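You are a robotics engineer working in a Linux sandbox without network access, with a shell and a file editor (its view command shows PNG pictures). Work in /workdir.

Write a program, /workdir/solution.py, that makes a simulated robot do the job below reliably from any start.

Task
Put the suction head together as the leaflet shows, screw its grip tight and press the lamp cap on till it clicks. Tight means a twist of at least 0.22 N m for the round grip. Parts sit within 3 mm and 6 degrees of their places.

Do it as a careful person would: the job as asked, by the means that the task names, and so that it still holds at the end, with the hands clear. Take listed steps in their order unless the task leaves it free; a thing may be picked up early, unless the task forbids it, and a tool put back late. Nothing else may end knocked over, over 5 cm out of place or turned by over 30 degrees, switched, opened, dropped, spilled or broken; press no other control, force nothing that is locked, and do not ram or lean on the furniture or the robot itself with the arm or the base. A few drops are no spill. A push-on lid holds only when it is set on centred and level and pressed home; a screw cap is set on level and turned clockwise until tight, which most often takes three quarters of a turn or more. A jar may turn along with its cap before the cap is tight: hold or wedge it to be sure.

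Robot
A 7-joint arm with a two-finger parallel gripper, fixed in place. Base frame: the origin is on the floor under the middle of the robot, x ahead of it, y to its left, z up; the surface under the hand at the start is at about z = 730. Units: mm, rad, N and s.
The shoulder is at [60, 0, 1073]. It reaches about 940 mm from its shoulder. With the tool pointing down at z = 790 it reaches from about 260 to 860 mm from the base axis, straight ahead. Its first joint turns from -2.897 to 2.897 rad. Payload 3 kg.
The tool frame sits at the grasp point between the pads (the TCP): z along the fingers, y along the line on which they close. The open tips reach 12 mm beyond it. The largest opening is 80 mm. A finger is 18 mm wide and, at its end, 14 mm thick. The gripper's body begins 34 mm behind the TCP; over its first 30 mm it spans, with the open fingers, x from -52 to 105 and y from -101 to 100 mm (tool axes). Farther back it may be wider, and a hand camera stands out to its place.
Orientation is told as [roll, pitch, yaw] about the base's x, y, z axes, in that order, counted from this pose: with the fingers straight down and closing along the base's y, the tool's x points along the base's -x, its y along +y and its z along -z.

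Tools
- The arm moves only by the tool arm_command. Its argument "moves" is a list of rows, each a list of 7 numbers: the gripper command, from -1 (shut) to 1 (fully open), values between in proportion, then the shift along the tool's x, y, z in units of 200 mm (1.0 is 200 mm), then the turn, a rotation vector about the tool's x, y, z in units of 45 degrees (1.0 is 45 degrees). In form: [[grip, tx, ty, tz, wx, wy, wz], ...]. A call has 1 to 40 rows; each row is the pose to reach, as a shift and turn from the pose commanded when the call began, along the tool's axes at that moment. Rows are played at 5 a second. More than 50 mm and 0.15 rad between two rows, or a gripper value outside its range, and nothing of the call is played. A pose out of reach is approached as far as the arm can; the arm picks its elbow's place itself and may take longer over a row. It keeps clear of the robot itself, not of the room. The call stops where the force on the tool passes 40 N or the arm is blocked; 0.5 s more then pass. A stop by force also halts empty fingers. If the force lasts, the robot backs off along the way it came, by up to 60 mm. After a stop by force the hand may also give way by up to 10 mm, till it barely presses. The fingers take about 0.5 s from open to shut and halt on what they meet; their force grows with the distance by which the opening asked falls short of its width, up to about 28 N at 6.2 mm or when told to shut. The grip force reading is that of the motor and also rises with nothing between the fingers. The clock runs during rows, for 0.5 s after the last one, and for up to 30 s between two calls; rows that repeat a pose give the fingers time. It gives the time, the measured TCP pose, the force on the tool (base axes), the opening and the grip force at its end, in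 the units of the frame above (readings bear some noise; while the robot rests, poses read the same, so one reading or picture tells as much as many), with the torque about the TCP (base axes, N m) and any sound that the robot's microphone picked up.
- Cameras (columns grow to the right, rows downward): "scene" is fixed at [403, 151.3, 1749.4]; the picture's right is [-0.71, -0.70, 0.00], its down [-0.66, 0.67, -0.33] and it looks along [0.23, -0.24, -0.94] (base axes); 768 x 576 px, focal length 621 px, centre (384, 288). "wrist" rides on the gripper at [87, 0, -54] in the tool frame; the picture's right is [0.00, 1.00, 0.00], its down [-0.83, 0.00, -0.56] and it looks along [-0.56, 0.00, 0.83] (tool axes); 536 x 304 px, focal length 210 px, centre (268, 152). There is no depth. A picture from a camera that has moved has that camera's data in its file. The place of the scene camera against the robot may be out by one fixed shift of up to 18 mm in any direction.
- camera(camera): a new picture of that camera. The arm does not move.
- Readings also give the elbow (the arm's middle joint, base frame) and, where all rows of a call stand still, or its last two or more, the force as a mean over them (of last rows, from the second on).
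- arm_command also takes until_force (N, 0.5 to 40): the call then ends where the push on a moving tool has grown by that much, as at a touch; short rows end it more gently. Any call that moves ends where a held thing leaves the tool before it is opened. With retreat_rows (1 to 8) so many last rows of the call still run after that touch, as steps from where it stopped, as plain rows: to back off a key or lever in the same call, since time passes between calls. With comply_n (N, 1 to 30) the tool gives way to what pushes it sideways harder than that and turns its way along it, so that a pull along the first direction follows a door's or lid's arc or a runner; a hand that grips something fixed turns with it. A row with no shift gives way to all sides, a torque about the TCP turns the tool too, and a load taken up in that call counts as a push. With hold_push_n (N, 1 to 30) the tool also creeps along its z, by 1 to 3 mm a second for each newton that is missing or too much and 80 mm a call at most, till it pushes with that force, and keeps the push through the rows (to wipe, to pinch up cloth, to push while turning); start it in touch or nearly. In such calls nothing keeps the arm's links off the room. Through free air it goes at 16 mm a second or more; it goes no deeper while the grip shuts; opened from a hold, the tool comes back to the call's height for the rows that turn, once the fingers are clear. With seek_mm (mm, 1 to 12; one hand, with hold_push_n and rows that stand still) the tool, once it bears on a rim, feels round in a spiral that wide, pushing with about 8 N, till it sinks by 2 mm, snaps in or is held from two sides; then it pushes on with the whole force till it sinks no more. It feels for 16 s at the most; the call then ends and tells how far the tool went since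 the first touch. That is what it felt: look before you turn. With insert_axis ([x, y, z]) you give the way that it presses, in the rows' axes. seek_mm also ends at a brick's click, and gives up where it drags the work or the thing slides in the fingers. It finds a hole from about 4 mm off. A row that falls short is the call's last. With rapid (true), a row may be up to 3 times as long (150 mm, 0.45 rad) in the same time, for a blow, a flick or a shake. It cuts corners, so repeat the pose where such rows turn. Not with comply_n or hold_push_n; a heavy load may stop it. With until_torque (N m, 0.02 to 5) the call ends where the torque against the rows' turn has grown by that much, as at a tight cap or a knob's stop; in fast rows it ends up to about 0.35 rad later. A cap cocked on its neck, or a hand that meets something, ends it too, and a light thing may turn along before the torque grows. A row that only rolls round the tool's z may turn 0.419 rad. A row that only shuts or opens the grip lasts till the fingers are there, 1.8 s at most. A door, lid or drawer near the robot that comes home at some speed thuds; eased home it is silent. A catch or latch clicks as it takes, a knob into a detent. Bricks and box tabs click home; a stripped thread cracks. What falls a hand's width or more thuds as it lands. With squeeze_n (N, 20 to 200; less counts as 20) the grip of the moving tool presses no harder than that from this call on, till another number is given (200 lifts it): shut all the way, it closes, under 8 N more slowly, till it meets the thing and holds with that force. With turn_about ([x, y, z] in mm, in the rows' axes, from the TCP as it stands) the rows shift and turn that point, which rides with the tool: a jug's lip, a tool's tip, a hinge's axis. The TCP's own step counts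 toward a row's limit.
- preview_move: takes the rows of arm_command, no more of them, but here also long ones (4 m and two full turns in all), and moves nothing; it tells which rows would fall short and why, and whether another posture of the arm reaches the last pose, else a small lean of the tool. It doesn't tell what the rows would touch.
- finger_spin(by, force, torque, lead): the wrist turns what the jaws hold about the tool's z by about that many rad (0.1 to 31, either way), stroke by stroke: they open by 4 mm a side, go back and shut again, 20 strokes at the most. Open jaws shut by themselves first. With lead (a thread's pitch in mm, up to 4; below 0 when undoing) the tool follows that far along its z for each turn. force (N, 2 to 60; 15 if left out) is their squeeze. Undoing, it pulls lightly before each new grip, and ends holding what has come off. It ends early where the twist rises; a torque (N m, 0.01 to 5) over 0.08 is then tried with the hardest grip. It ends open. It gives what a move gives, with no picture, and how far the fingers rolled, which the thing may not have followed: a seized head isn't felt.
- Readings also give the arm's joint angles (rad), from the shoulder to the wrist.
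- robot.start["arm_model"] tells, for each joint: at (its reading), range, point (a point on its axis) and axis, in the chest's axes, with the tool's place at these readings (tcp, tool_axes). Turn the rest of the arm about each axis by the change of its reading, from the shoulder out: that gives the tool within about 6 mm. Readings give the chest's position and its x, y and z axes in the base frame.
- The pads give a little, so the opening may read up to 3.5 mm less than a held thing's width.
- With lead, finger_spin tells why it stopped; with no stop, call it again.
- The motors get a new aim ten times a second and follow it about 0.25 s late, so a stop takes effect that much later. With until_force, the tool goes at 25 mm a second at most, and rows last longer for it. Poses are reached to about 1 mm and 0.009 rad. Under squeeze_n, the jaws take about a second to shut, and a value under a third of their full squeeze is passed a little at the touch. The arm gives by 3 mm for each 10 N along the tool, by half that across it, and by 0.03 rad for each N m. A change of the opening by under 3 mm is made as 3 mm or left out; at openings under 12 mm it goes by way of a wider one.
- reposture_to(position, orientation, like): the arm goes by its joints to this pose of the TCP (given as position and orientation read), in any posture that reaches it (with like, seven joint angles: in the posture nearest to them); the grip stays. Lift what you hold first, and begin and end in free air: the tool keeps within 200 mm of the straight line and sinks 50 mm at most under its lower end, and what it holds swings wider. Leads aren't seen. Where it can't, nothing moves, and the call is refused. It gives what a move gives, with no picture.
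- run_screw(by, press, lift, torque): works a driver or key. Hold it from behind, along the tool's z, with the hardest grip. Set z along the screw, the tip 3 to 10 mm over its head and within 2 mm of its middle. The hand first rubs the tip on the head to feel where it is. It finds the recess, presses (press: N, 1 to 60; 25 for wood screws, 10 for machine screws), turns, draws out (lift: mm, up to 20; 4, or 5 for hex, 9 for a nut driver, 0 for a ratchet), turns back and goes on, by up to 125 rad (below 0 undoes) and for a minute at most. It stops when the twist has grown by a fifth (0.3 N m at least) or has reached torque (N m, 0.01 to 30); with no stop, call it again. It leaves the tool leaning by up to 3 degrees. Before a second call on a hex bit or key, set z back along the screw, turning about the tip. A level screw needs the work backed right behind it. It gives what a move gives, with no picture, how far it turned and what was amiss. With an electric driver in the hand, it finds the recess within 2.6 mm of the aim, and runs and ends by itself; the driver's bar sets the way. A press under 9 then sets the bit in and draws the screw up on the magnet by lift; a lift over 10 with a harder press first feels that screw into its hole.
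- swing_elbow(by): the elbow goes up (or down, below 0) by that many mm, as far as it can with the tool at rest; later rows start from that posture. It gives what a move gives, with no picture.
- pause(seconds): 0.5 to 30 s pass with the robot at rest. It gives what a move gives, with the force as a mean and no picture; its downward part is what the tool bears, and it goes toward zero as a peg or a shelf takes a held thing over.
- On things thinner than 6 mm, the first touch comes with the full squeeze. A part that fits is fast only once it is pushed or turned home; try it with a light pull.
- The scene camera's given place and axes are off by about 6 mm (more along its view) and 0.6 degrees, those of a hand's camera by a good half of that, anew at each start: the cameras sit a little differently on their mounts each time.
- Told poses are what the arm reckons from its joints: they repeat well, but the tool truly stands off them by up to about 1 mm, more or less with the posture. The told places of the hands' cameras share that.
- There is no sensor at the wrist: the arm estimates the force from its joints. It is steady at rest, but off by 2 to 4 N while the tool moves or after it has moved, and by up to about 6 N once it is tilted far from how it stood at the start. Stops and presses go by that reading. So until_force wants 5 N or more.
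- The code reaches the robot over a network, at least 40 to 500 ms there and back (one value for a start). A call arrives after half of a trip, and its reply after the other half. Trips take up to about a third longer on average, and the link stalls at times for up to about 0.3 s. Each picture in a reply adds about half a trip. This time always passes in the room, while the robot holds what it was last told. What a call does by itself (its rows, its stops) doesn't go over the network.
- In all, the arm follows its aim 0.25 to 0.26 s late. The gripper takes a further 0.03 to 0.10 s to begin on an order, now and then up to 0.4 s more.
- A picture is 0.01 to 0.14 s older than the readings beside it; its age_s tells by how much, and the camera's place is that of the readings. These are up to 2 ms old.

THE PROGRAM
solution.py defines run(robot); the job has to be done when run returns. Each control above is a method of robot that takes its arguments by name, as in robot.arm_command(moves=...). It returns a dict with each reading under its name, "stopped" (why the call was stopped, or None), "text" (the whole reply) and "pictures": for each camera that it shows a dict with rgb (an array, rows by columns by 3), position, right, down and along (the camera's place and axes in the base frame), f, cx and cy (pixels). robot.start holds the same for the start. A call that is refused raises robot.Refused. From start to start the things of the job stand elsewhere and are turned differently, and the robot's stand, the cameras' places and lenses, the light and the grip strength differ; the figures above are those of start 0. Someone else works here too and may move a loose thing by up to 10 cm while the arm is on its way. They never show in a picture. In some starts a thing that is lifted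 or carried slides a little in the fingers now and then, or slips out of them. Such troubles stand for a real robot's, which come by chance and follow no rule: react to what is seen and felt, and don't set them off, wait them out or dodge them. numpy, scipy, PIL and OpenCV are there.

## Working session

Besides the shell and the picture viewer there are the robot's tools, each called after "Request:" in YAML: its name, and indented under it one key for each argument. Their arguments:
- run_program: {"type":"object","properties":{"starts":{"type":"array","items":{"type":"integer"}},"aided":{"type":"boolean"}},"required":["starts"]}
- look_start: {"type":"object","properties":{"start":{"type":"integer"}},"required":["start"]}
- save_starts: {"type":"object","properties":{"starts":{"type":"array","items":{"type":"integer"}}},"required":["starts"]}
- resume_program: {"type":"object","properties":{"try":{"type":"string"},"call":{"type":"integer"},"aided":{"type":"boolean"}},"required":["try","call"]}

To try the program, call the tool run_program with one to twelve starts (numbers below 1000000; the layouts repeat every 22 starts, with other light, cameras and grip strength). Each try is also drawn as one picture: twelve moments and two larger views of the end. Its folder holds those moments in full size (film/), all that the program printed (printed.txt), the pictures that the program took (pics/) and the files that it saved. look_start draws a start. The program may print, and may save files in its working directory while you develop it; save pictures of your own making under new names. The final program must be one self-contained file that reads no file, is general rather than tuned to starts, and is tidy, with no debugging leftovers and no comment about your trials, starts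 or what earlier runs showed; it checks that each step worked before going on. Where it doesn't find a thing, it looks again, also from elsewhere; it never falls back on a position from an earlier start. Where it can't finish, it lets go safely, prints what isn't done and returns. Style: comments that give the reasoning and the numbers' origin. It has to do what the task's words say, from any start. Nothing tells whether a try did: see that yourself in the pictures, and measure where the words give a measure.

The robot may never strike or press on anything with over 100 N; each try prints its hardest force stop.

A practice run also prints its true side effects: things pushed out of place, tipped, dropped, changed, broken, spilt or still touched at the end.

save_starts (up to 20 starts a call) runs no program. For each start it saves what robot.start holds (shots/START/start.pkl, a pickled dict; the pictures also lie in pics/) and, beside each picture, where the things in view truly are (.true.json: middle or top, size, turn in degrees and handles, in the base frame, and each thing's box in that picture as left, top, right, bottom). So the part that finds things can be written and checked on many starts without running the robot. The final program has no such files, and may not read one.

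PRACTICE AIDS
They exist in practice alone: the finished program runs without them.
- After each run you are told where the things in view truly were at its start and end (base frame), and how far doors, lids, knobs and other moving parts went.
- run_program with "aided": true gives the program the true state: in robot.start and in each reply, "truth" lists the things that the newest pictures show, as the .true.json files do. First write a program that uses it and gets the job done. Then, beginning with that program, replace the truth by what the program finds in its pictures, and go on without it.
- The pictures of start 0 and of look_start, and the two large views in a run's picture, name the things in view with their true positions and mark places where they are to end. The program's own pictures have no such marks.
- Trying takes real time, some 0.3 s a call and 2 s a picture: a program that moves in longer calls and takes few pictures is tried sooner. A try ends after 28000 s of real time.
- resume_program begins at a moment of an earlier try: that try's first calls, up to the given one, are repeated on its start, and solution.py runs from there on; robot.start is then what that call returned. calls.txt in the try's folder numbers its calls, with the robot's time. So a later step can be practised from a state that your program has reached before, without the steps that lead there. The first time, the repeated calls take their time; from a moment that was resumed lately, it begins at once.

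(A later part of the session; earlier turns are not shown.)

```bash
cd /workdir; cat src/60_plan.py src/70_shop.py
```

```text
# ----------------------------------------------------------------------------------------------
# Planning: where the hand can take a part and set it down without touching anything else
# ----------------------------------------------------------------------------------------------

# in_part: the tool's pose in the part's frame; pitch: its tilt from the part's axis.
Grasp = collections.namedtuple('Grasp', 'cost in_part width pitch')
RELEASE = 9.0                                   # the jaws open by this much to let go


class Room:
    """Everything that is in the hand's way."""

    def __init__(self, bench, things):
        self.bench = bench
        points = np.vstack([apply(thing.frame, thing.shape.crust) for thing in things])
        self.points = points[np.argsort(points[:, 2])]
        self.heights = self.points[:, 2].copy()

    def gap(self, tool, opening):
        """The least distance from the hand to a thing, up to 15; above the board 1 mm counts as 5."""
        shape = hand(round(opening))
        corners = apply(tool, shape.corners)
        corner = corners[corners[:, 2] < BOARD_Z + 5]
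        floors = np.where(self.bench.beyond_board(corner) < 12, 0, TABLE_Z - BOARD_Z)
        gap = min(15, 5 * (corner[:, 2] - floors - self.bench.frame[2, 3]).min(initial=3))
        # The points are sorted by height, and those well under the hand need no test.
        local = apply(inverse(tool), self.points[np.searchsorted(self.heights, corners[:, 2].min() - 15):])
        x, y, z = local.T.copy()
        for solids in shape.solids[:8], shape.solids[8:12], shape.solids[12:]:
            low, high = np.min([s.low for s in solids], 0) - gap, np.max([s.high for s in solids], 0) + gap
            near = local[(x > low[0]) & (x < high[0]) & (y > low[1]) & (y < high[1]) & (z > low[2]) & (z < high[2])]
            if len(near) and gap > 0:
                gap = min(gap, *(solid.distance(near).min() for solid in solids))
        return gap


def awkwardness(tool):
    """A cost for the hand's attitude: upright, with the last joint near its middle, is best."""
    tip, yaw = split_turn(tool)
    twist = abs(yaw - azimuth(tool[:3, 3]) - rad(30))
    return 3 * norm(tip) + 8 * abs(tool[2, 1]) + 0.3 * twist + 3 * max(0, twist - rad(125))


@functools.lru_cache(maxsize=None)
def ways_to_hold(kind, pitch):
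    """A list of (cost, height on the part's axis, how far toward the tips that point lies)."""
    (low, high), _ = HOLDS[kind]
    axis, out = np.arange(low, high, 0.5), []
    for depth in (0,) if abs(pitch) < rad(27) else (0, 4, 7, 9, 10.5):
        for height in np.arange(high + 4.5, max(low, high - 22), -2):
            x, z = (axis - height) * np.sin(pitch), depth - (axis - height) * np.cos(pitch)
            touch = 0.5 * ((np.abs(x) < PAD_HALF) & (z > PAD_BACK) & (z < PAD_TIP)).sum()
            if touch >= min(7, (high - low) / 2):           # a shorter line of touch lets it swivel
                out.append((50 / touch + abs(high - 7 - height) / 15, height, depth))
    return out


def grasps(part):
    """All grasps of a part as it stands or lies, with the hand at most 52 degrees off upright."""
    turn = part.frame[:3, :3]
    widths = HOLDS[part.kind][1]
    if part.shape.round:                        # any turn will do; start with the jaws level
        first = np.degrees(np.arctan2(turn[2, 1], turn[2, 0]))
        widths = {first + spin: widths[0] for spin in range(0, 360, 15)}
    out = []
    for spin, width in widths.items():
        axes = {pitch: tool_turn(rad(spin), pitch) for pitch in rad(np.arange(-180, 180, 7.5))}
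        pitches = [p for p, a in axes.items() if turn[2] @ a[:, 2] < -np.cos(rad(53))]
        if abs(turn[2] @ axes[0][:, 1]) < np.sin(rad(26)):
            for pitch in pitches:
                for cost, height, depth in ways_to_hold(part.kind, pitch):
                    in_part = pose(height * UP - depth * axes[pitch][:, 2], axes[pitch])
                    out.append(Grasp(cost + width / 30, in_part, width, pitch))
    return out


def spins(kind):
    """The turns about its own axis that leave a part as good as it was."""
    count = 24 if SHAPES[kind].round else 1 if kind == 'cover' else 2
    return [pose(turn=about(2, 2 * np.pi * k / count)) for k in range(count)]


def set_downs(kind, place, in_part, width, room):
    """The clear poses of the tool that put a held part at a place, as (cost, tool), best first."""
    tools = [tool for tool in (place @ spin @ in_part for spin in spins(kind)) if within_reach(tool)]
    gaps = [room.gap(tool, width + RELEASE) for tool in tools]
    rated = [(awkwardness(tool) + 4 / gap, tool) for tool, gap in zip(tools, gaps) if gap > 1.4]
    return sorted(rated, key=lambda item: item[0])


def side_down(thing):
    """0 for a thing that stands upright, 1 for one that lies, 2 for one that is upside down."""
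    return round(lean(thing.frame) / rad(90))


@functools.lru_cache(maxsize=None)
def tipping_angle(shape, up):
    """How far a shape that rests with this direction up can be leaned, any way, and still fall back."""
    corners = (shape.corners - shape.middle) @ rotation(swing(np.array(up), UP)).T
    height = -corners[:, 2].min()
    foot = corners[corners[:, 2] < 3 - height]
    return np.arctan2(min((foot @ about(2, rad(turn))[0]).max() for turn in range(0, 360, 45)), height)


def rest_tilts(held):
    """The hand's tilts at which a held part can be left on the board, as (side, cost, tilt), best first.

    A part that is let go leaning by about half its tipping angle falls back on its foot, which
    spares the hand a tilt that would bring its camera down on the board.
    """
    tilts = rad(np.arange(-50, 51, 2.5))
    ups = np.stack([np.sin(tilts), 0 * tilts, -np.cos(tilts)], 1)       # in the tool frame
    part, tips, palm = ((corners @ ups.T).min(0) for corners in
                        (apply(held.frame, held.shape.corners), fingers(0).corners, PALM.corners))
    out = []
    for n in np.flatnonzero((tips > part + 0.9) & (palm > part + 5)):
        up = ups[n] @ held.frame[:3, :3]
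        rest = held.shape.resting_up(up)
        left, limit = angle_between(up, rest), tipping_angle(held.shape, tuple(rest.round(1)))
        if limit > rad(12) and left < 0.55 * limit:
            out.append((round(1 - rest[2]), 8 * left / limit + 3 * abs(tilts[n]), tilts[n]))
    return sorted(out)


def free_spots(room):
    """Places on the board that are in easy reach, the most open first."""
    grid = [[u, v, 0] for u in range(-380, 381, 20) for v in range(-100, 141, 20)]
    spots = apply(room.bench.frame, grid)
    clearances = cKDTree(room.points[:, :2]).query(spots[:, :2])[0]
    costs = np.abs(norm((spots - SHOULDER)[:, :2], axis=1) - 520) / 6 - np.minimum(clearances, 110)
    out = []
    for n in np.argsort(costs):
        if clearances[n] > 35 and all(norm(spots[n] - other) > 70 for other in out):
            out.append(spots[n])
    return out


def best_grasps(part, room, onward):
    """Yields (grasp, opening) for clear grasps in reach, best first.

    onward gives the cost of setting the part down from a grasp, or None if that can't be done.
    Costs only grow as the slower tests are made, so a heap gives the best one early.
    """
    own = Room(room.bench, [part])
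    heap = [(grasp.cost + 3 * abs(grasp.pitch), n, 0, grasp, 0) for n, grasp in enumerate(grasps(part))]
    heapq.heapify(heap)
    while heap:
        cost, n, tests, grasp, opening = heapq.heappop(heap)
        tool, extra = part.frame @ grasp.in_part, None
        if tests == 0:
            extra = awkwardness(tool) if within_reach(tool) else None
        elif tests == 1:
            extra = onward(grasp)
        elif tests == 2:
            for spare in (18, 9):               # a narrow opening fits between close neighbours
                opening = min(grasp.width + spare, Arm.FULL)
                gap = min(room.gap(tool, opening), 3 * own.gap(tool, opening))
                if gap > 2 + spare / 6:
                    extra = 8 / gap - 8 / 15 + (18 - spare) / 18
                    break
        else:
            yield grasp, opening
        if extra is not None:
            heapq.heappush(heap, (cost + extra, n, tests + 1, grasp, opening))


# ----------------------------------------------------------------------------------------------
# Keeping track of the things on the bench, and moving the hand over them
# ----------------------------------------------------------------------------------------------

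class Station:
    def __init__(self, robot):
        self.arm = Arm(robot)
        self.mount, self.gain = CAMERA, 1.0     # the hand camera's true pose, and its colour cast
        self.bench = self.chassis = None
        self.loose, self.built = [], {}         # parts on the bench; parts in place, by their step
        self.held = None                        # the part in the jaws, posed in the tool frame
        self.last_left = np.zeros(3)            # where a part was last set down or lost

    # What is where

    def things(self, *but):
        return [thing for thing in [*self.bench.fixtures, self.chassis, *self.built.values(), *self.loose]
                if not any(thing is other for other in but)]

    def room(self, *but):
        return Room(self.bench, self.things(*but))

    def carried(self, tool=None):
        """The held part in the base frame, as a list of one or none."""
        tool = self.arm.pose if tool is None else tool
        return [self.held.at(tool @ self.held.frame)] if self.held else []

    def missing(self):
        have = [thing.kind for thing in [*self.loose, *self.built.values(), *self.carried()]]
        return [kind for kind, (count, _) in KIT.items() for _ in range(count - have.count(kind))]

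    # Moving

    def free_height(self, tool):
        """The TCP's height at which the hand and its load pass 14 mm over all but the leaflet."""
        ceiling = max(thing.top for thing in self.things() if thing.kind != 'leaflet') + 14
        lowest = min(thing.bottom for thing in [Thing(hand(80), tool), *self.carried(tool)])
        return tool[2, 3] + ceiling - lowest

    def route(self, goal):
        """Straight up, across and straight down; by way of the chassis if the leaflet is between."""
        start = self.arm.aim
        if norm((goal - start)[:2]) < 0.5:
            return [goal]
        height = max(self.free_height(tool) for tool in [start, *self.arm.path(start, [goal], 200)])
        stops = [at_height(tool, max(height, tool[2, 3])) for tool in (start, goal)]
        leaflets = [thing for thing in self.bench.fixtures if thing.kind == 'leaflet']
        if leaflets:
            room = Room(self.bench, leaflets)
            if min(room.gap(tool, 80) for tool in self.arm.path(stops[0], stops[1:], 40)) < 8:
                middle = self.bench.frame[:3, 3] * [1, 1, 0] + height * UP
                stops[1:1] = [pose(middle, tool[:3, :3]) for tool in stops]
        return stops + [goal]

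    def travel(self, goal):
        self.arm.go(*self.route(goal))

    def can_travel(self, *goals):
        return self.arm.reaches(*self.route(goals[0]), *goals[1:])

    # Looking

    def view(self):
        """The place told with a picture is off by about 2 mm, so it is reckoned from the tool's."""
        picture = self.arm.picture('wrist')
        dbg_record(picture)
        jaws = Thing(fingers(max(self.arm.width, 0)), self.arm.pose)
        return View(picture, self.arm.pose @ self.mount, jaws, self.gain)

    def look_at(self, point, distance, yaw, tilt=0.0, part=None):
        """A picture of a point from about that side, or from the nearest side that shows it."""
        others = self.things(part)
        spots = apply(part.frame, part.shape.corners) if part else point[None]
        options = []
        for turn, tip in itertools.product(range(-150, 151, 25), (15, 0, -15, -30)):
            axes = tool_turn(yaw + rad(turn), tilt + rad(tip))
            tool = pose(point - axes @ (EYE + distance * GAZE), axes)
            gaze = axes @ GAZE
            tool = shifted(tool, gaze / gaze[2] * max(self.free_height(tool) - tool[2, 3], 0))
            if within_reach(tool):
                options.append((abs(turn) / 40 + abs(tip) / 12, tool))
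        options = [(cost + 8 * hidden(apply(tool, EYE), spots, others).mean() * bool(part), tool)
                   for cost, tool in options]
        room = self.room()
        for _, tool in sorted(options, key=lambda option: option[0])[:25]:
            if room.gap(tool, 80) > 10 and self.can_travel(tool):
                self.travel(tool)
                return self.view()
        raise Trouble('there is no place in reach from which to look')

    def set_up(self):
        """Finds the board, then the chassis and the hand camera's errors, then the parts."""
        picture = self.arm.robot.start['pictures']['scene']
        for side in (1, -1, 0):                 # if the arm hides the board, it steps aside
            frame = find_board(picture)
            if frame is not None:
                break
            self.arm.go(pose([300, 300 * side, 1050], tool_turn(side * 0.9)))
            picture = self.arm.picture('scene')
        else:
            raise Trouble('the board is not to be seen')
        yaw = heading(frame) + np.pi / 2
        for attempt in range(3):
            self.bench, self.chassis = Bench(frame), Thing(SHAPES['chassis'], frame, 'chassis')
            self.arm.set_jaws(Arm.FULL)
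            deck, more = apply(frame, DECK * UP), 20 * attempt
            # The three sides tell the camera's error, which turns with the hand, from the chassis's.
            views = [self.look_at(deck, distance + more, yaw + rad(turn), rad(tilt)) for distance, turn, tilt
                     in ((310, 0, 20), (215, 0, 30), (220, -75, 0), (220, 75, 0))]
            balance = white_balance(views[0].image)
            self.gain = self.gain * balance
            for view in views:
                view.image *= balance
            self.mount = calibrate(self.chassis, views)
            dbg('mount', inverse(CAMERA) @ self.mount, 'chassis', self.chassis, [agreement(self.chassis, [view], []) for view in views])
            if min(agreement(self.chassis, [view], []) for view in views) > 0.55:
                self.bench = Bench(self.chassis.frame)
                return self.survey(views)
        raise Trouble('the chassis is not to be seen')

    def survey(self, views=()):
        """Looks over the whole bench, then from other places as long as a part is missing."""
        self.arm.set_jaws(Arm.FULL)
        views, yaw = list(views), heading(self.bench.frame) + np.pi / 2
        tours = [[(-330, -110, 0), (-330, 110, 0), (0, 110, 0), (330, 110, 0), (330, -130, 0), (0, -160, 0)],
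                 [(-180, -200, 50), (-380, 0, 60), (-240, 200, 30), (200, 140, -30), (400, 0, -60), (200, -220, -50)],
                 [(-130, 0, -90), (-300, 100, -70), (0, 40, 180), (300, 100, 90), (130, 0, 90), (0, -250, 0)]]
        for tour in tours:
            views += [self.look_at(apply(self.bench.frame, [u, v, 0]), 310, yaw + rad(turn), rad(15))
                      for u, v, turn in tour]
            if len(self.bench.fixtures) == len(FIXTURES):
                self.bench.add_leaflet(views)
            self.review(views)
            if not self.missing():
                break

    def review(self, views, wanted=None):
        """Checks the loose parts that the views show well; finds anew those that are not there.

        The wanted part is always found anew. Returns the parts that were found.
        """
        gone = [wanted] if wanted else []
        for part in self.loose:
            others = self.things(part)
            clear = [view for view in views if view.shows_well(part, others)]
            if part is not wanted and clear:
                seen = fit_edges(part, clear, others, (2, 2, 0.3, 0, 0, 2), wide=4)
                if agreement(seen, clear, others) < 0.35:
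                    dbg('  gone', part, agreement(seen, clear, others))
                    gone.append(part)
        self.loose = [part for part in self.loose if not any(part is other for other in gone)]
        evidence, found = Evidence(views, self.things()), []
        for kind in self.missing():
            hints = [part.frame for part in gone if part.kind == kind]
            hints += [self.bench.frame @ pose(slot) for slot in PANEL_SLOTS if kind == 'panel']
            part = find(kind, evidence, self.bench, hints=hints)
            if part:
                evidence.explain(part)
                found.append(part)
        self.loose += found
        dbg_views('review', views if len(views) < 4 else [], found, self.things())
        return found

    def urgency(self, part):
        """First a part that has got onto the chassis, then one just set down, then upright ones."""
        on_chassis = self.chassis.shape.distance(apply(inverse(self.chassis.frame), part.middle) * [1, 1, 0]) < 5
        return (not on_chassis, norm(part.middle - self.last_left) > 40, side_down(part),
                norm(part.middle - self.chassis.middle))

    def locate(self, kind):
        """The nearest loose part of a kind, with its pose from two close pictures just taken."""
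        self.arm.set_jaws(Arm.FULL)
        for attempt in range(5):
            if kind in self.missing():
                self.survey()
            parts = [part for part in self.loose if part.kind == kind]
            if not parts:
                continue
            part = min(parts, key=self.urgency)
            yaw, turns = azimuth(part.middle), (-35, 45)
            if side_down(part) == 1:            # only its ends tell which way round it lies
                yaw, turns = np.arctan2(part.frame[1, 2], part.frame[0, 2]), (20, 160)
            views = [self.look_at(part.middle, 170 + part.shape.reach / 2, yaw + rad(turn + 40 * attempt), part=part)
                     for turn in turns]
            for seen in self.review(views, part):
                if seen.kind == kind and norm(seen.middle - part.middle) < 25:
                    return seen
        raise Trouble(f'no {kind} is to be found')

    def check_chassis(self, view):
        """The jig is loose on the board, so it is measured again and what it bears goes with it."""
        others = self.things(self.chassis) + self.carried()
        seen = fit_edges(self.chassis, [view], others, (0.7, 0.7, 0.4, 0, 0, 0.3))
        if agreement(seen, [view], others) < 0.55:
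            shoved = fit_edges(self.chassis, [view], others, (5, 5, 0.4, 0, 0, 2), wide=14)
            seen = max(seen, shoved, key=lambda thing: agreement(thing, [view], others))
        dbg('  chassis', inverse(self.bench.frame) @ seen.frame, agreement(seen, [view], others))
        if agreement(seen, [view], others) > 0.35:
            for part in self.built.values():
                part.frame = seen.frame @ inverse(self.chassis.frame) @ part.frame
            self.chassis.frame = seen.frame
```

```bash
cd /workdir; cat src/25_colours.py src/30_shapes.py src/35_models.py
```

```text
# ----------------------------------------------------------------------------------------------
# Colours. Pictures are first scaled so that the board reads BOARD_RGB, which takes out the
# camera's cast. A colour is then one or more spans of ln(G/R), ln(B/G) and ln(brightness).
# ----------------------------------------------------------------------------------------------

BOARD_RGB = np.array([62.0, 84.0, 90.0])
ANY = (-9, 9)
NEUTRAL = (-0.09, 0.14), (-0.15, 0.1)
COLOURS = dict(
    white=[(*NEUTRAL, (3.7, 9))],
    grey=[(*NEUTRAL, (3.8, 9))],
    dark=[(*NEUTRAL, (0, 4.35))],
    ribs=[(*NEUTRAL, (0, 4.7))],
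    metal=[(*NEUTRAL, ANY)],
    red=[((-9, -0.42), (-0.28, 0.2), ANY)],
    blue=[((0.25, 9), (0.19, 9), ANY)],
    yellow=[((-0.26, 0.1), (-9, -0.52), ANY)],
    orange=[((-0.8, -0.28), (-9, -0.5), ANY)],
    # Glossy parts also mirror the wood under them, and they go pale in the lamp's glare.
    green=[((0.53, 9), (-9, -0.1), ANY), ((0.1, 9), (-9, -0.31), ANY), ((0.1, 9), (-9, -0.06), (4.7, 9))],
    copper=[((-0.8, -0.32), (-0.8, -0.2), ANY), ((-0.8, -0.1), (-0.9, -0.4), (5.0, 9))],
    board=[((0.16, 0.42), (-0.06, 0.18), ANY)],
    table=[((-0.3, -0.08), (-0.46, -0.2), ANY), ((0.3, 0.55), (-0.34, -0.14), ANY)])    # wood, mat
COLOUR = {name: index for index, name in enumerate(COLOURS)}
GREYS = slice(0, 5)
SOFTNESS = 0.05, 0.05, 0.2                      # about twice the grain of each measure


def colour_scores(image):
    """For each colour and pixel: from 1, well inside the colour's spans, to -1, well outside."""
    image = np.maximum(image, 0) + 5            # the 5 calms the grain of dark pixels
    logs = np.log(image)
    measures = logs[..., 1] - logs[..., 0], logs[..., 2] - logs[..., 1], np.log(image.mean(-1))

    def depth_in(spans):
        return np.min([np.minimum(m - low, high - m) / soft
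                       for m, (low, high), soft in zip(measures, spans, SOFTNESS)], 0)

    scores = np.array([np.max([depth_in(spans) for spans in choices], 0)
                       for choices in COLOURS.values()], np.float32).clip(-1, 1)
    scores[COLOUR['metal']] = scores[COLOUR['metal']].clip(-0.3, 1)     # it mirrors anything
    return scores


# ----------------------------------------------------------------------------------------------
# Shapes: every thing is a few rods and boxes in its own frame, with the origin under its middle.
# ----------------------------------------------------------------------------------------------

def spread(low, high, gap):
    """Middles of equal steps of about that gap, and the step's length."""
    count = max(1, int(round((high - low) / gap)))
    return low + (np.arange(count) + 0.5) * (high - low) / count, (high - low) / count


def slab(origin, rays, low, high):
    """Where rays enter and leave the space between two planes, as multiples of the rays."""
    rays = np.where(np.abs(rays) < 1e-9, 1e-9, rays)
    a, b = (low - origin) / rays, (high - origin) / rays
    return np.minimum(a, b), np.maximum(a, b)


class Rod:
    """An upright cylinder. One of no height is a mark on a face, such as a hole's mouth."""

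    def __init__(self, radius, z0, z1, colour, x=0.0, top=None):
        self.radius, self.colour, self.top = radius, colour, top or colour
        self.flat = z1 == z0
        z0, z1 = (z0 - 0.1, z1 + 0.1) if self.flat else (z0, z1)
        self.axis = np.array([x, 0.0, 0.0])
        self.low, self.high = np.array([x - radius, -radius, z0]), np.array([x + radius, radius, z1])

    def ring(self, count):
        angles = (np.arange(count) + 0.5) * 2 * np.pi / count
        return np.stack([np.cos(angles), np.sin(angles), 0 * angles], 1)

    def corners(self):
        return np.vstack([self.axis + self.radius * self.ring(16) + z * UP
                          for z in (self.low[2], self.high[2])])

    def faces(self, gap):
        """Yields (points, normals, area for each point, colour)."""
        out = self.ring(max(6, int(2 * np.pi * self.radius / gap)))
        heights, step = spread(self.low[2], self.high[2], gap)
        for z in [] if self.flat else heights:
            yield (self.axis + self.radius * out + z * UP, out,
                   2 * np.pi * self.radius * step / len(out), self.colour)
        radii, step = spread(0, self.radius, gap)
        for r in radii:
            out = self.ring(max(3, int(2 * np.pi * r / gap)))
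            for z, side, colour in ((self.low[2], -1, self.colour), (self.high[2], 1, self.top)):
                yield (self.axis + r * out + z * UP, 0 * out + side * UP,
                       2 * np.pi * r * step / len(out), colour)

    def edges(self, eye, gap):
        """Yields (points, tangents) of the rims and of the outline as seen from the eye."""
        out = self.ring(max(8, int(2 * np.pi * self.radius / gap)))
        lower = max(self.low[2], 1.5)           # every part's foot has a chamfer of that height
        for z in [(lower + self.high[2]) / 2] if self.flat else [lower, self.high[2]]:
            yield self.axis + self.radius * out + z * UP, np.cross(UP, out)
        away = eye[:2] - self.axis[:2]
        if not self.flat and norm(away) > 1.5 * self.radius:
            heights = spread(lower, self.high[2], gap)[0][:, None] * UP
            for side in (1, -1):
                angle = np.arctan2(away[1], away[0]) + side * np.arccos(self.radius / norm(away))
                foot = self.axis + self.radius * np.array([np.cos(angle), np.sin(angle), 0])
                yield foot + heights, 0 * heights + UP

    def distance(self, points):
        out = np.stack([norm(points[..., :2] - self.axis[:2], axis=-1) - self.radius,
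                        np.maximum(self.low[2] - points[..., 2], points[..., 2] - self.high[2])], -1)
        return norm(np.maximum(out, 0), axis=-1) + np.minimum(out.max(-1), 0)

    def crossing(self, origin, rays):
        enter, leave = slab(origin[2], rays[:, 2], self.low[2], self.high[2])
        o, d = origin[:2] - self.axis[:2], rays[:, :2]
        a, b = (d * d).sum(1) + 1e-12, d @ o
        root = np.sqrt(np.maximum(b * b - a * (o @ o - self.radius ** 2), 0))
        return np.maximum(enter, (-b - root) / a), np.minimum(leave, (-b + root) / a)


class Box:
    """A box given by its spans along x, y and z. One of no height is a mark on a face."""

    def __init__(self, xs, ys, zs, colour):
        self.colour = colour
        self.flat = zs[0] == zs[1]
        spans = np.sort([xs, ys, np.add(zs, (-0.1, 0.1)) if self.flat else zs], axis=1).astype(float)
        self.low, self.high = spans[:, 0], spans[:, 1]

    def corners(self):
        return np.array(list(itertools.product(*zip(self.low, self.high))))

    def grid(self, gap, fixed):
        """Points over the axes that are not fixed, and the measure that each stands for."""
        spans = [([fixed[k]], 1) if k in fixed else spread(self.low[k], self.high[k], gap)
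                 for k in range(3)]
        points = np.stack(np.meshgrid(*[s[0] for s in spans]), -1).reshape(-1, 3)
        return points, np.prod([s[1] for s in spans])

    def faces(self, gap):
        for k in [2] if self.flat else range(3):
            for side, bound in ((-1, self.low), (1, self.high)):
                points, area = self.grid(gap, {k: bound[k]})
                yield points, 0 * points + side * np.eye(3)[k], area, self.colour

    def edges(self, eye, gap):
        for k in range(2 if self.flat else 3):
            i, j = [n for n in range(3) if n != k]
            bounds = [(self.low[n], self.high[n]) for n in (i, j)]
            if self.flat:
                bounds[1] = [np.mean(bounds[1])]
            for a, b in itertools.product(*bounds):
                points = self.grid(gap, {i: a, j: b})[0]
                yield points, 0 * points + np.eye(3)[k]

    def distance(self, points):
        out = np.maximum(self.low - points, points - self.high)
        return norm(np.maximum(out, 0), axis=-1) + np.minimum(out.max(-1), 0)

    def crossing(self, origin, rays):
        enter, leave = slab(origin, rays, self.low, self.high)
        return enter.max(1), leave.min(1)


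class Shape:
    def __init__(self, *solids):
        self.solids = solids
        self.corners = np.vstack([s.corners() for s in solids])
        self.low, self.high = self.corners.min(0), self.corners.max(0)
        self.middle, self.reach = (self.low + self.high) / 2, norm(self.high - self.low) / 2
        self.round = all(isinstance(s, Rod) for s in solids)
        self.colours = {s.colour for s in solids}
        self.skins = {}

    def skin(self, gap):
        """Points on the outer surface with their normals, areas and colours."""
        if gap not in self.skins:
            rows = [(p, n, np.full(len(p), a), np.full(len(p), COLOUR[c]))
                    for s in self.solids for p, n, a, c in s.faces(gap)]
            points, normals, areas, colours = (np.concatenate(r) for r in zip(*rows))
            outer = self.distance(points + 0.05 * normals) > 0
            self.skins[gap] = points[outer], normals[outer], areas[outer], colours[outer]
        return self.skins[gap]

    def crust(self):
        """Points all over the surface and close together on the edges, to test for clashes."""
        rims = [points for solid in self.solids for points, _ in solid.edges(solid.low + 99 * UP, 3)]
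        return np.vstack([self.skin(7 + self.reach // 60)[0], *rims])

    def distance(self, points):
        return np.min([s.distance(points) for s in self.solids], axis=0)

    def resting_up(self, up):
        """Of the directions that point up when the shape lies on a side, the one nearest to this."""
        if self.round:
            return unit(up * ([0, 0, 1] if abs(up[2]) > 0.7 else [1, 1, 0]))
        return unit(up * (np.abs(up) == np.abs(up).max()))

    def hides(self, eye, points):
        """Which points have a solid between them and the eye (both in the shape's frame)."""
        rays = points - eye
        slack = 0.8 / norm(rays, axis=1)        # a point on the surface does not hide itself
        hidden = np.zeros(len(points), bool)
        for solid in self.solids:
            if not solid.flat:
                enter, leave = solid.crossing(eye, rays)
                hidden |= np.minimum(leave, 1) - np.maximum(enter, 0) > slack
        return hidden

    def edges(self, eye, gap):
        """The edges that show from the eye: points and tangents."""
        rows = [edge for solid in self.solids for edge in solid.edges(eye, gap)]
        points, tangents = (np.vstack(r) for r in zip(*rows))
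        shown = ~self.hides(eye, points)
        return points[shown], tangents[shown]


class Thing:
    """A shape at a place."""

    def __init__(self, shape, frame, kind=None):
        self.shape, self.frame, self.kind = shape, frame, kind

    def at(self, frame):
        return Thing(self.shape, frame, self.kind)

    @property
    def middle(self):
        return apply(self.frame, self.shape.middle)

    @property
    def top(self):
        return apply(self.frame, self.shape.corners)[:, 2].max()

    @property
    def bottom(self):
        return apply(self.frame, self.shape.corners)[:, 2].min()


def hidden(eye, points, things):
    """Which points lie behind one of the things, as seen from the eye."""
    out = np.zeros(len(points), bool)
    rays = unit(points - eye)
    for thing in things:
        if (norm(np.cross(rays, thing.middle - eye), axis=1) < thing.shape.reach).any():
            back = inverse(thing.frame)
            out |= thing.shape.hides(apply(back, eye), apply(back, points))
    return out


# ----------------------------------------------------------------------------------------------
# The kit, measured in the hand camera's pictures
# ----------------------------------------------------------------------------------------------

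TABLE_Z, BOARD_Z = 730.0, 738.0

# The chassis: x runs from the cup's end to the cells' end, z counts from the board.
DECK, LEDGE, POST_TOP = 32.0, 24.0, 110.0
CUP_X, MOUNT_X, POST_X, PANEL_X = -87.0, -41.0, -13.0, 118.0
CELL_XS = [8.0 + 21.0 * k for k in range(5)]
PEG_X = 75.0

SHAPES = dict(
    chassis=Shape(
        Box((-145, 145), (-55, 55), (0, 7), 'dark'),
        Box((-126, 126), (-33, 33), (7, LEDGE), 'grey'),
        Box((-112, 112), (-25, 25), (LEDGE, DECK), 'grey'),
        Rod(4, DECK, POST_TOP, 'metal', x=POST_X),
        Rod(21.4, DECK, DECK, 'dark', x=CUP_X), Rod(19.4, DECK, DECK, 'dark', x=MOUNT_X),
        *[Rod(9.3, DECK, DECK, 'dark', x=x) for x in CELL_XS],
        *[Box((s * 113.7, s * 122.4), (-29.5, 29.5), (LEDGE, LEDGE), 'dark') for s in (1, -1)]),
    cover=Shape(
        Box((-111.5, 111.5), (-29, 29), (0, 68), 'grey'),
        Rod(3, 68, 75, 'grey', x=PEG_X), Rod(4.6, 68, 68, 'dark', x=POST_X + 0.7),
        *[Box((x - 1.5, x + 1.5), (-16, 16), (68, 68), 'dark') for x in range(-98, -57, 8)]),
    panel=Shape(Box((-3.7, 3.7), (-29, 29), (0, 85), 'orange')),
    cup=Shape(Rod(21, 0, 42, 'blue'), Rod(18, 42, 42, 'blue')),
    mount=Shape(Rod(19, 0, 28, 'red'), Rod(15.5, 28, 28, 'red')),
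    impeller=Shape(Rod(20, 0, 13.2, 'yellow'), *[Rod(r, 13.2, 13.2, 'yellow') for r in (3.6, 18.2)]),
    bar=Shape(Box((-56, 56), (-13.3, 13.3), (0, 13), 'dark'),
              Box((-48.5, 48.5), (-4.2, 4.2), (13, 13), 'copper')),
    cell=Shape(Rod(9, 0, 63.6, 'green'), Rod(3.9, 63.6, 65.2, 'grey')),
    cap=Shape(Rod(7.9, 0, 12.8, 'green')),
    grip=Shape(Rod(20.6, 0, 6.8, 'orange'), Rod(18.1, 6.8, 47.2, 'ribs'), Rod(18.1, 47.2, 52.2, 'grey')),
    filter=Shape(Rod(16.5, 0, 44.5, 'white'), Rod(17.3, 44.5, 55, 'dark')),
    motor=Shape(Rod(14.9, 0, 38, 'metal', top='grey'), Rod(2.9, 38, 55, 'metal')))


# The loose parts, in the order in which they are looked for (large and plain ones first): how
# many there are, and the colour that gives each away.
KIT = dict(cover=(1, 'grey'), panel=(2, 'orange'), cup=(1, 'blue'), mount=(1, 'red'),
           impeller=(1, 'yellow'), bar=(1, 'copper'), cell=(5, 'green'), cap=(1, 'green'),
           grip=(1, 'orange'), filter=(1, 'white'), motor=(1, 'grey'))

# What is fixed on and round the board, in the frame that the chassis has at the start.
BOARD_MIDDLE, BOARD_HALF = np.array([0.0, 20.0]), np.array([420.0, 160.0])
WORK_LOW, WORK_HIGH = np.array([-560.0, -370.0]), np.array([540.0, 330.0])     # where parts may be
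FIXTURES = dict(
    rack=(Shape(Box((-112, 112), (-15, 15), (0, 16), 'white')), pose([286, 20, 0])),
    stand=(Shape(Box((-41, 41), (-36, 36), (0, 14), 'white')), pose([-240, 112.5, 0])),
    label=(Shape(Box((-56, 56), (-12, 12), (-1, 0), 'white')), pose([0, -128, 0])))
PANEL_SLOTS = [(-270, 112.5, 0), (-210, 112.5, 0)]                             # in the stand
# The leaflet leans back by 32 degrees on a foot behind the board; its place along the board varies.
LEAFLET = Shape(Box((-215, 215), (0, 322), (-30, 0), 'white')), pose([0, 206, -8], about(0, rad(59)))
LEAFLET_FOOT = Shape(Box((-218, 218), (0, 200), (0, 3), 'grey')), pose([0, 206, -8])


# Where the jaws may take each part: the span of its height, and the turns (degrees) of the line
# of closing from the part's y axis, each with the width that the jaws then meet.
HOLDS = dict(
    cup=((2, 42), {0: 42}), mount=((2, 28), {0: 38}), motor=((2, 38), {0: 30}),
    filter=((44.5, 55), {0: 35}), impeller=((0, 13), {0: 40}), cell=((2, 63.5), {0: 18}),
    grip=((8, 52), {0: 36}), cap=((0, 13), {0: 16}), bar=((0, 13), {0: 27, 180: 27}),
    cover=((40, 68), {0: 58, 180: 58}), panel=((45, 80), {90: 8, 270: 8, 0: 58, 180: 58}))

# The leaflet's steps: the part, its place along the chassis, the heights of its foot when it is
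# home and when it first meets its seat (felt by lowering it), and the part that it goes into,
# if that is not the chassis.
Step = collections.namedtuple('Step', 'kind x home mouth host', defaults=[None])
STEPS = [Step('mount', MOUNT_X, 13.5, DECK), Step('cup', CUP_X, 13.5, DECK),
         Step('motor', MOUNT_X, 17, 42, 'mount'), Step('filter', CUP_X, 17, 56, 'cup'),
         Step('impeller', MOUNT_X, 56, 73, 'motor'),
         *[Step('cell', x, 13.7, DECK) for x in CELL_XS], Step('bar', CELL_XS[2], 73.2, 79),
         Step('panel', -PANEL_X, 10, LEDGE), Step('panel', PANEL_X, 10, LEDGE),
         Step('cover', 0, 24.3, 95), Step('grip', POST_X, 92, POST_TOP),
         Step('cap', PEG_X, 92, 99, 'cover')]
THREAD, PITCH = 4.8, 1.25                       # the grip rests this far up on its M8 thread

# The hand in the tool frame: its palm widens in steps toward the wrist; beside it are a plug's
# box and, on a stalk, the camera, which sits at EYE and looks along GAZE.
PALM = Shape(
    *[Box((-x, x), (-102, 102), zs, 'white')
      for x, zs in ((19.5, (-34, -44)), (22, (-44, -54)), (27, (-54, -88)), (33, (-88, -107)))],
    Rod(48, -260, -107, 'white'), Box((-52, -20), (-18, 18), (-44, -80), 'dark'),
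    Box((66, 105), (-22, 22), (-34, -76), 'dark'), Box((52, 75), (-15, 15), (-56, -85), 'dark'),
    Box((25, 52), (-15, 15), (-72, -98), 'dark'))
EYE, GAZE = np.array([87.0, 0.0, -54.0]), unit(np.array([-0.562, 0.0, 0.827]))
CAMERA = pose(EYE, np.stack([[0, 1, 0], np.cross(GAZE, [0, 1, 0]), GAZE], 1))
PAD_HALF, PAD_BACK, PAD_TIP = 9.0, -5.0, 12.0


@functools.lru_cache
def hand(opening):
    return Shape(*fingers(opening).solids, *PALM.solids)


@functools.lru_cache
def fingers(opening):
    """Both cranked fingers in the tool frame: pad, two steps of the crank, and root."""
    steps = [(PAD_HALF, 0, 14, PAD_BACK, PAD_TIP), (10, 7, 21, -13, -5),
             (11, 12, 28, -24, -13), (12, 4, 28, -36, -24)]
    return Shape(*[Box((-x, x), (s * (opening / 2 + y0), s * (opening / 2 + y1)), (z0, z1), 'dark')
                   for x, y0, y1, z0, z1 in steps for s in (1, -1)])
```

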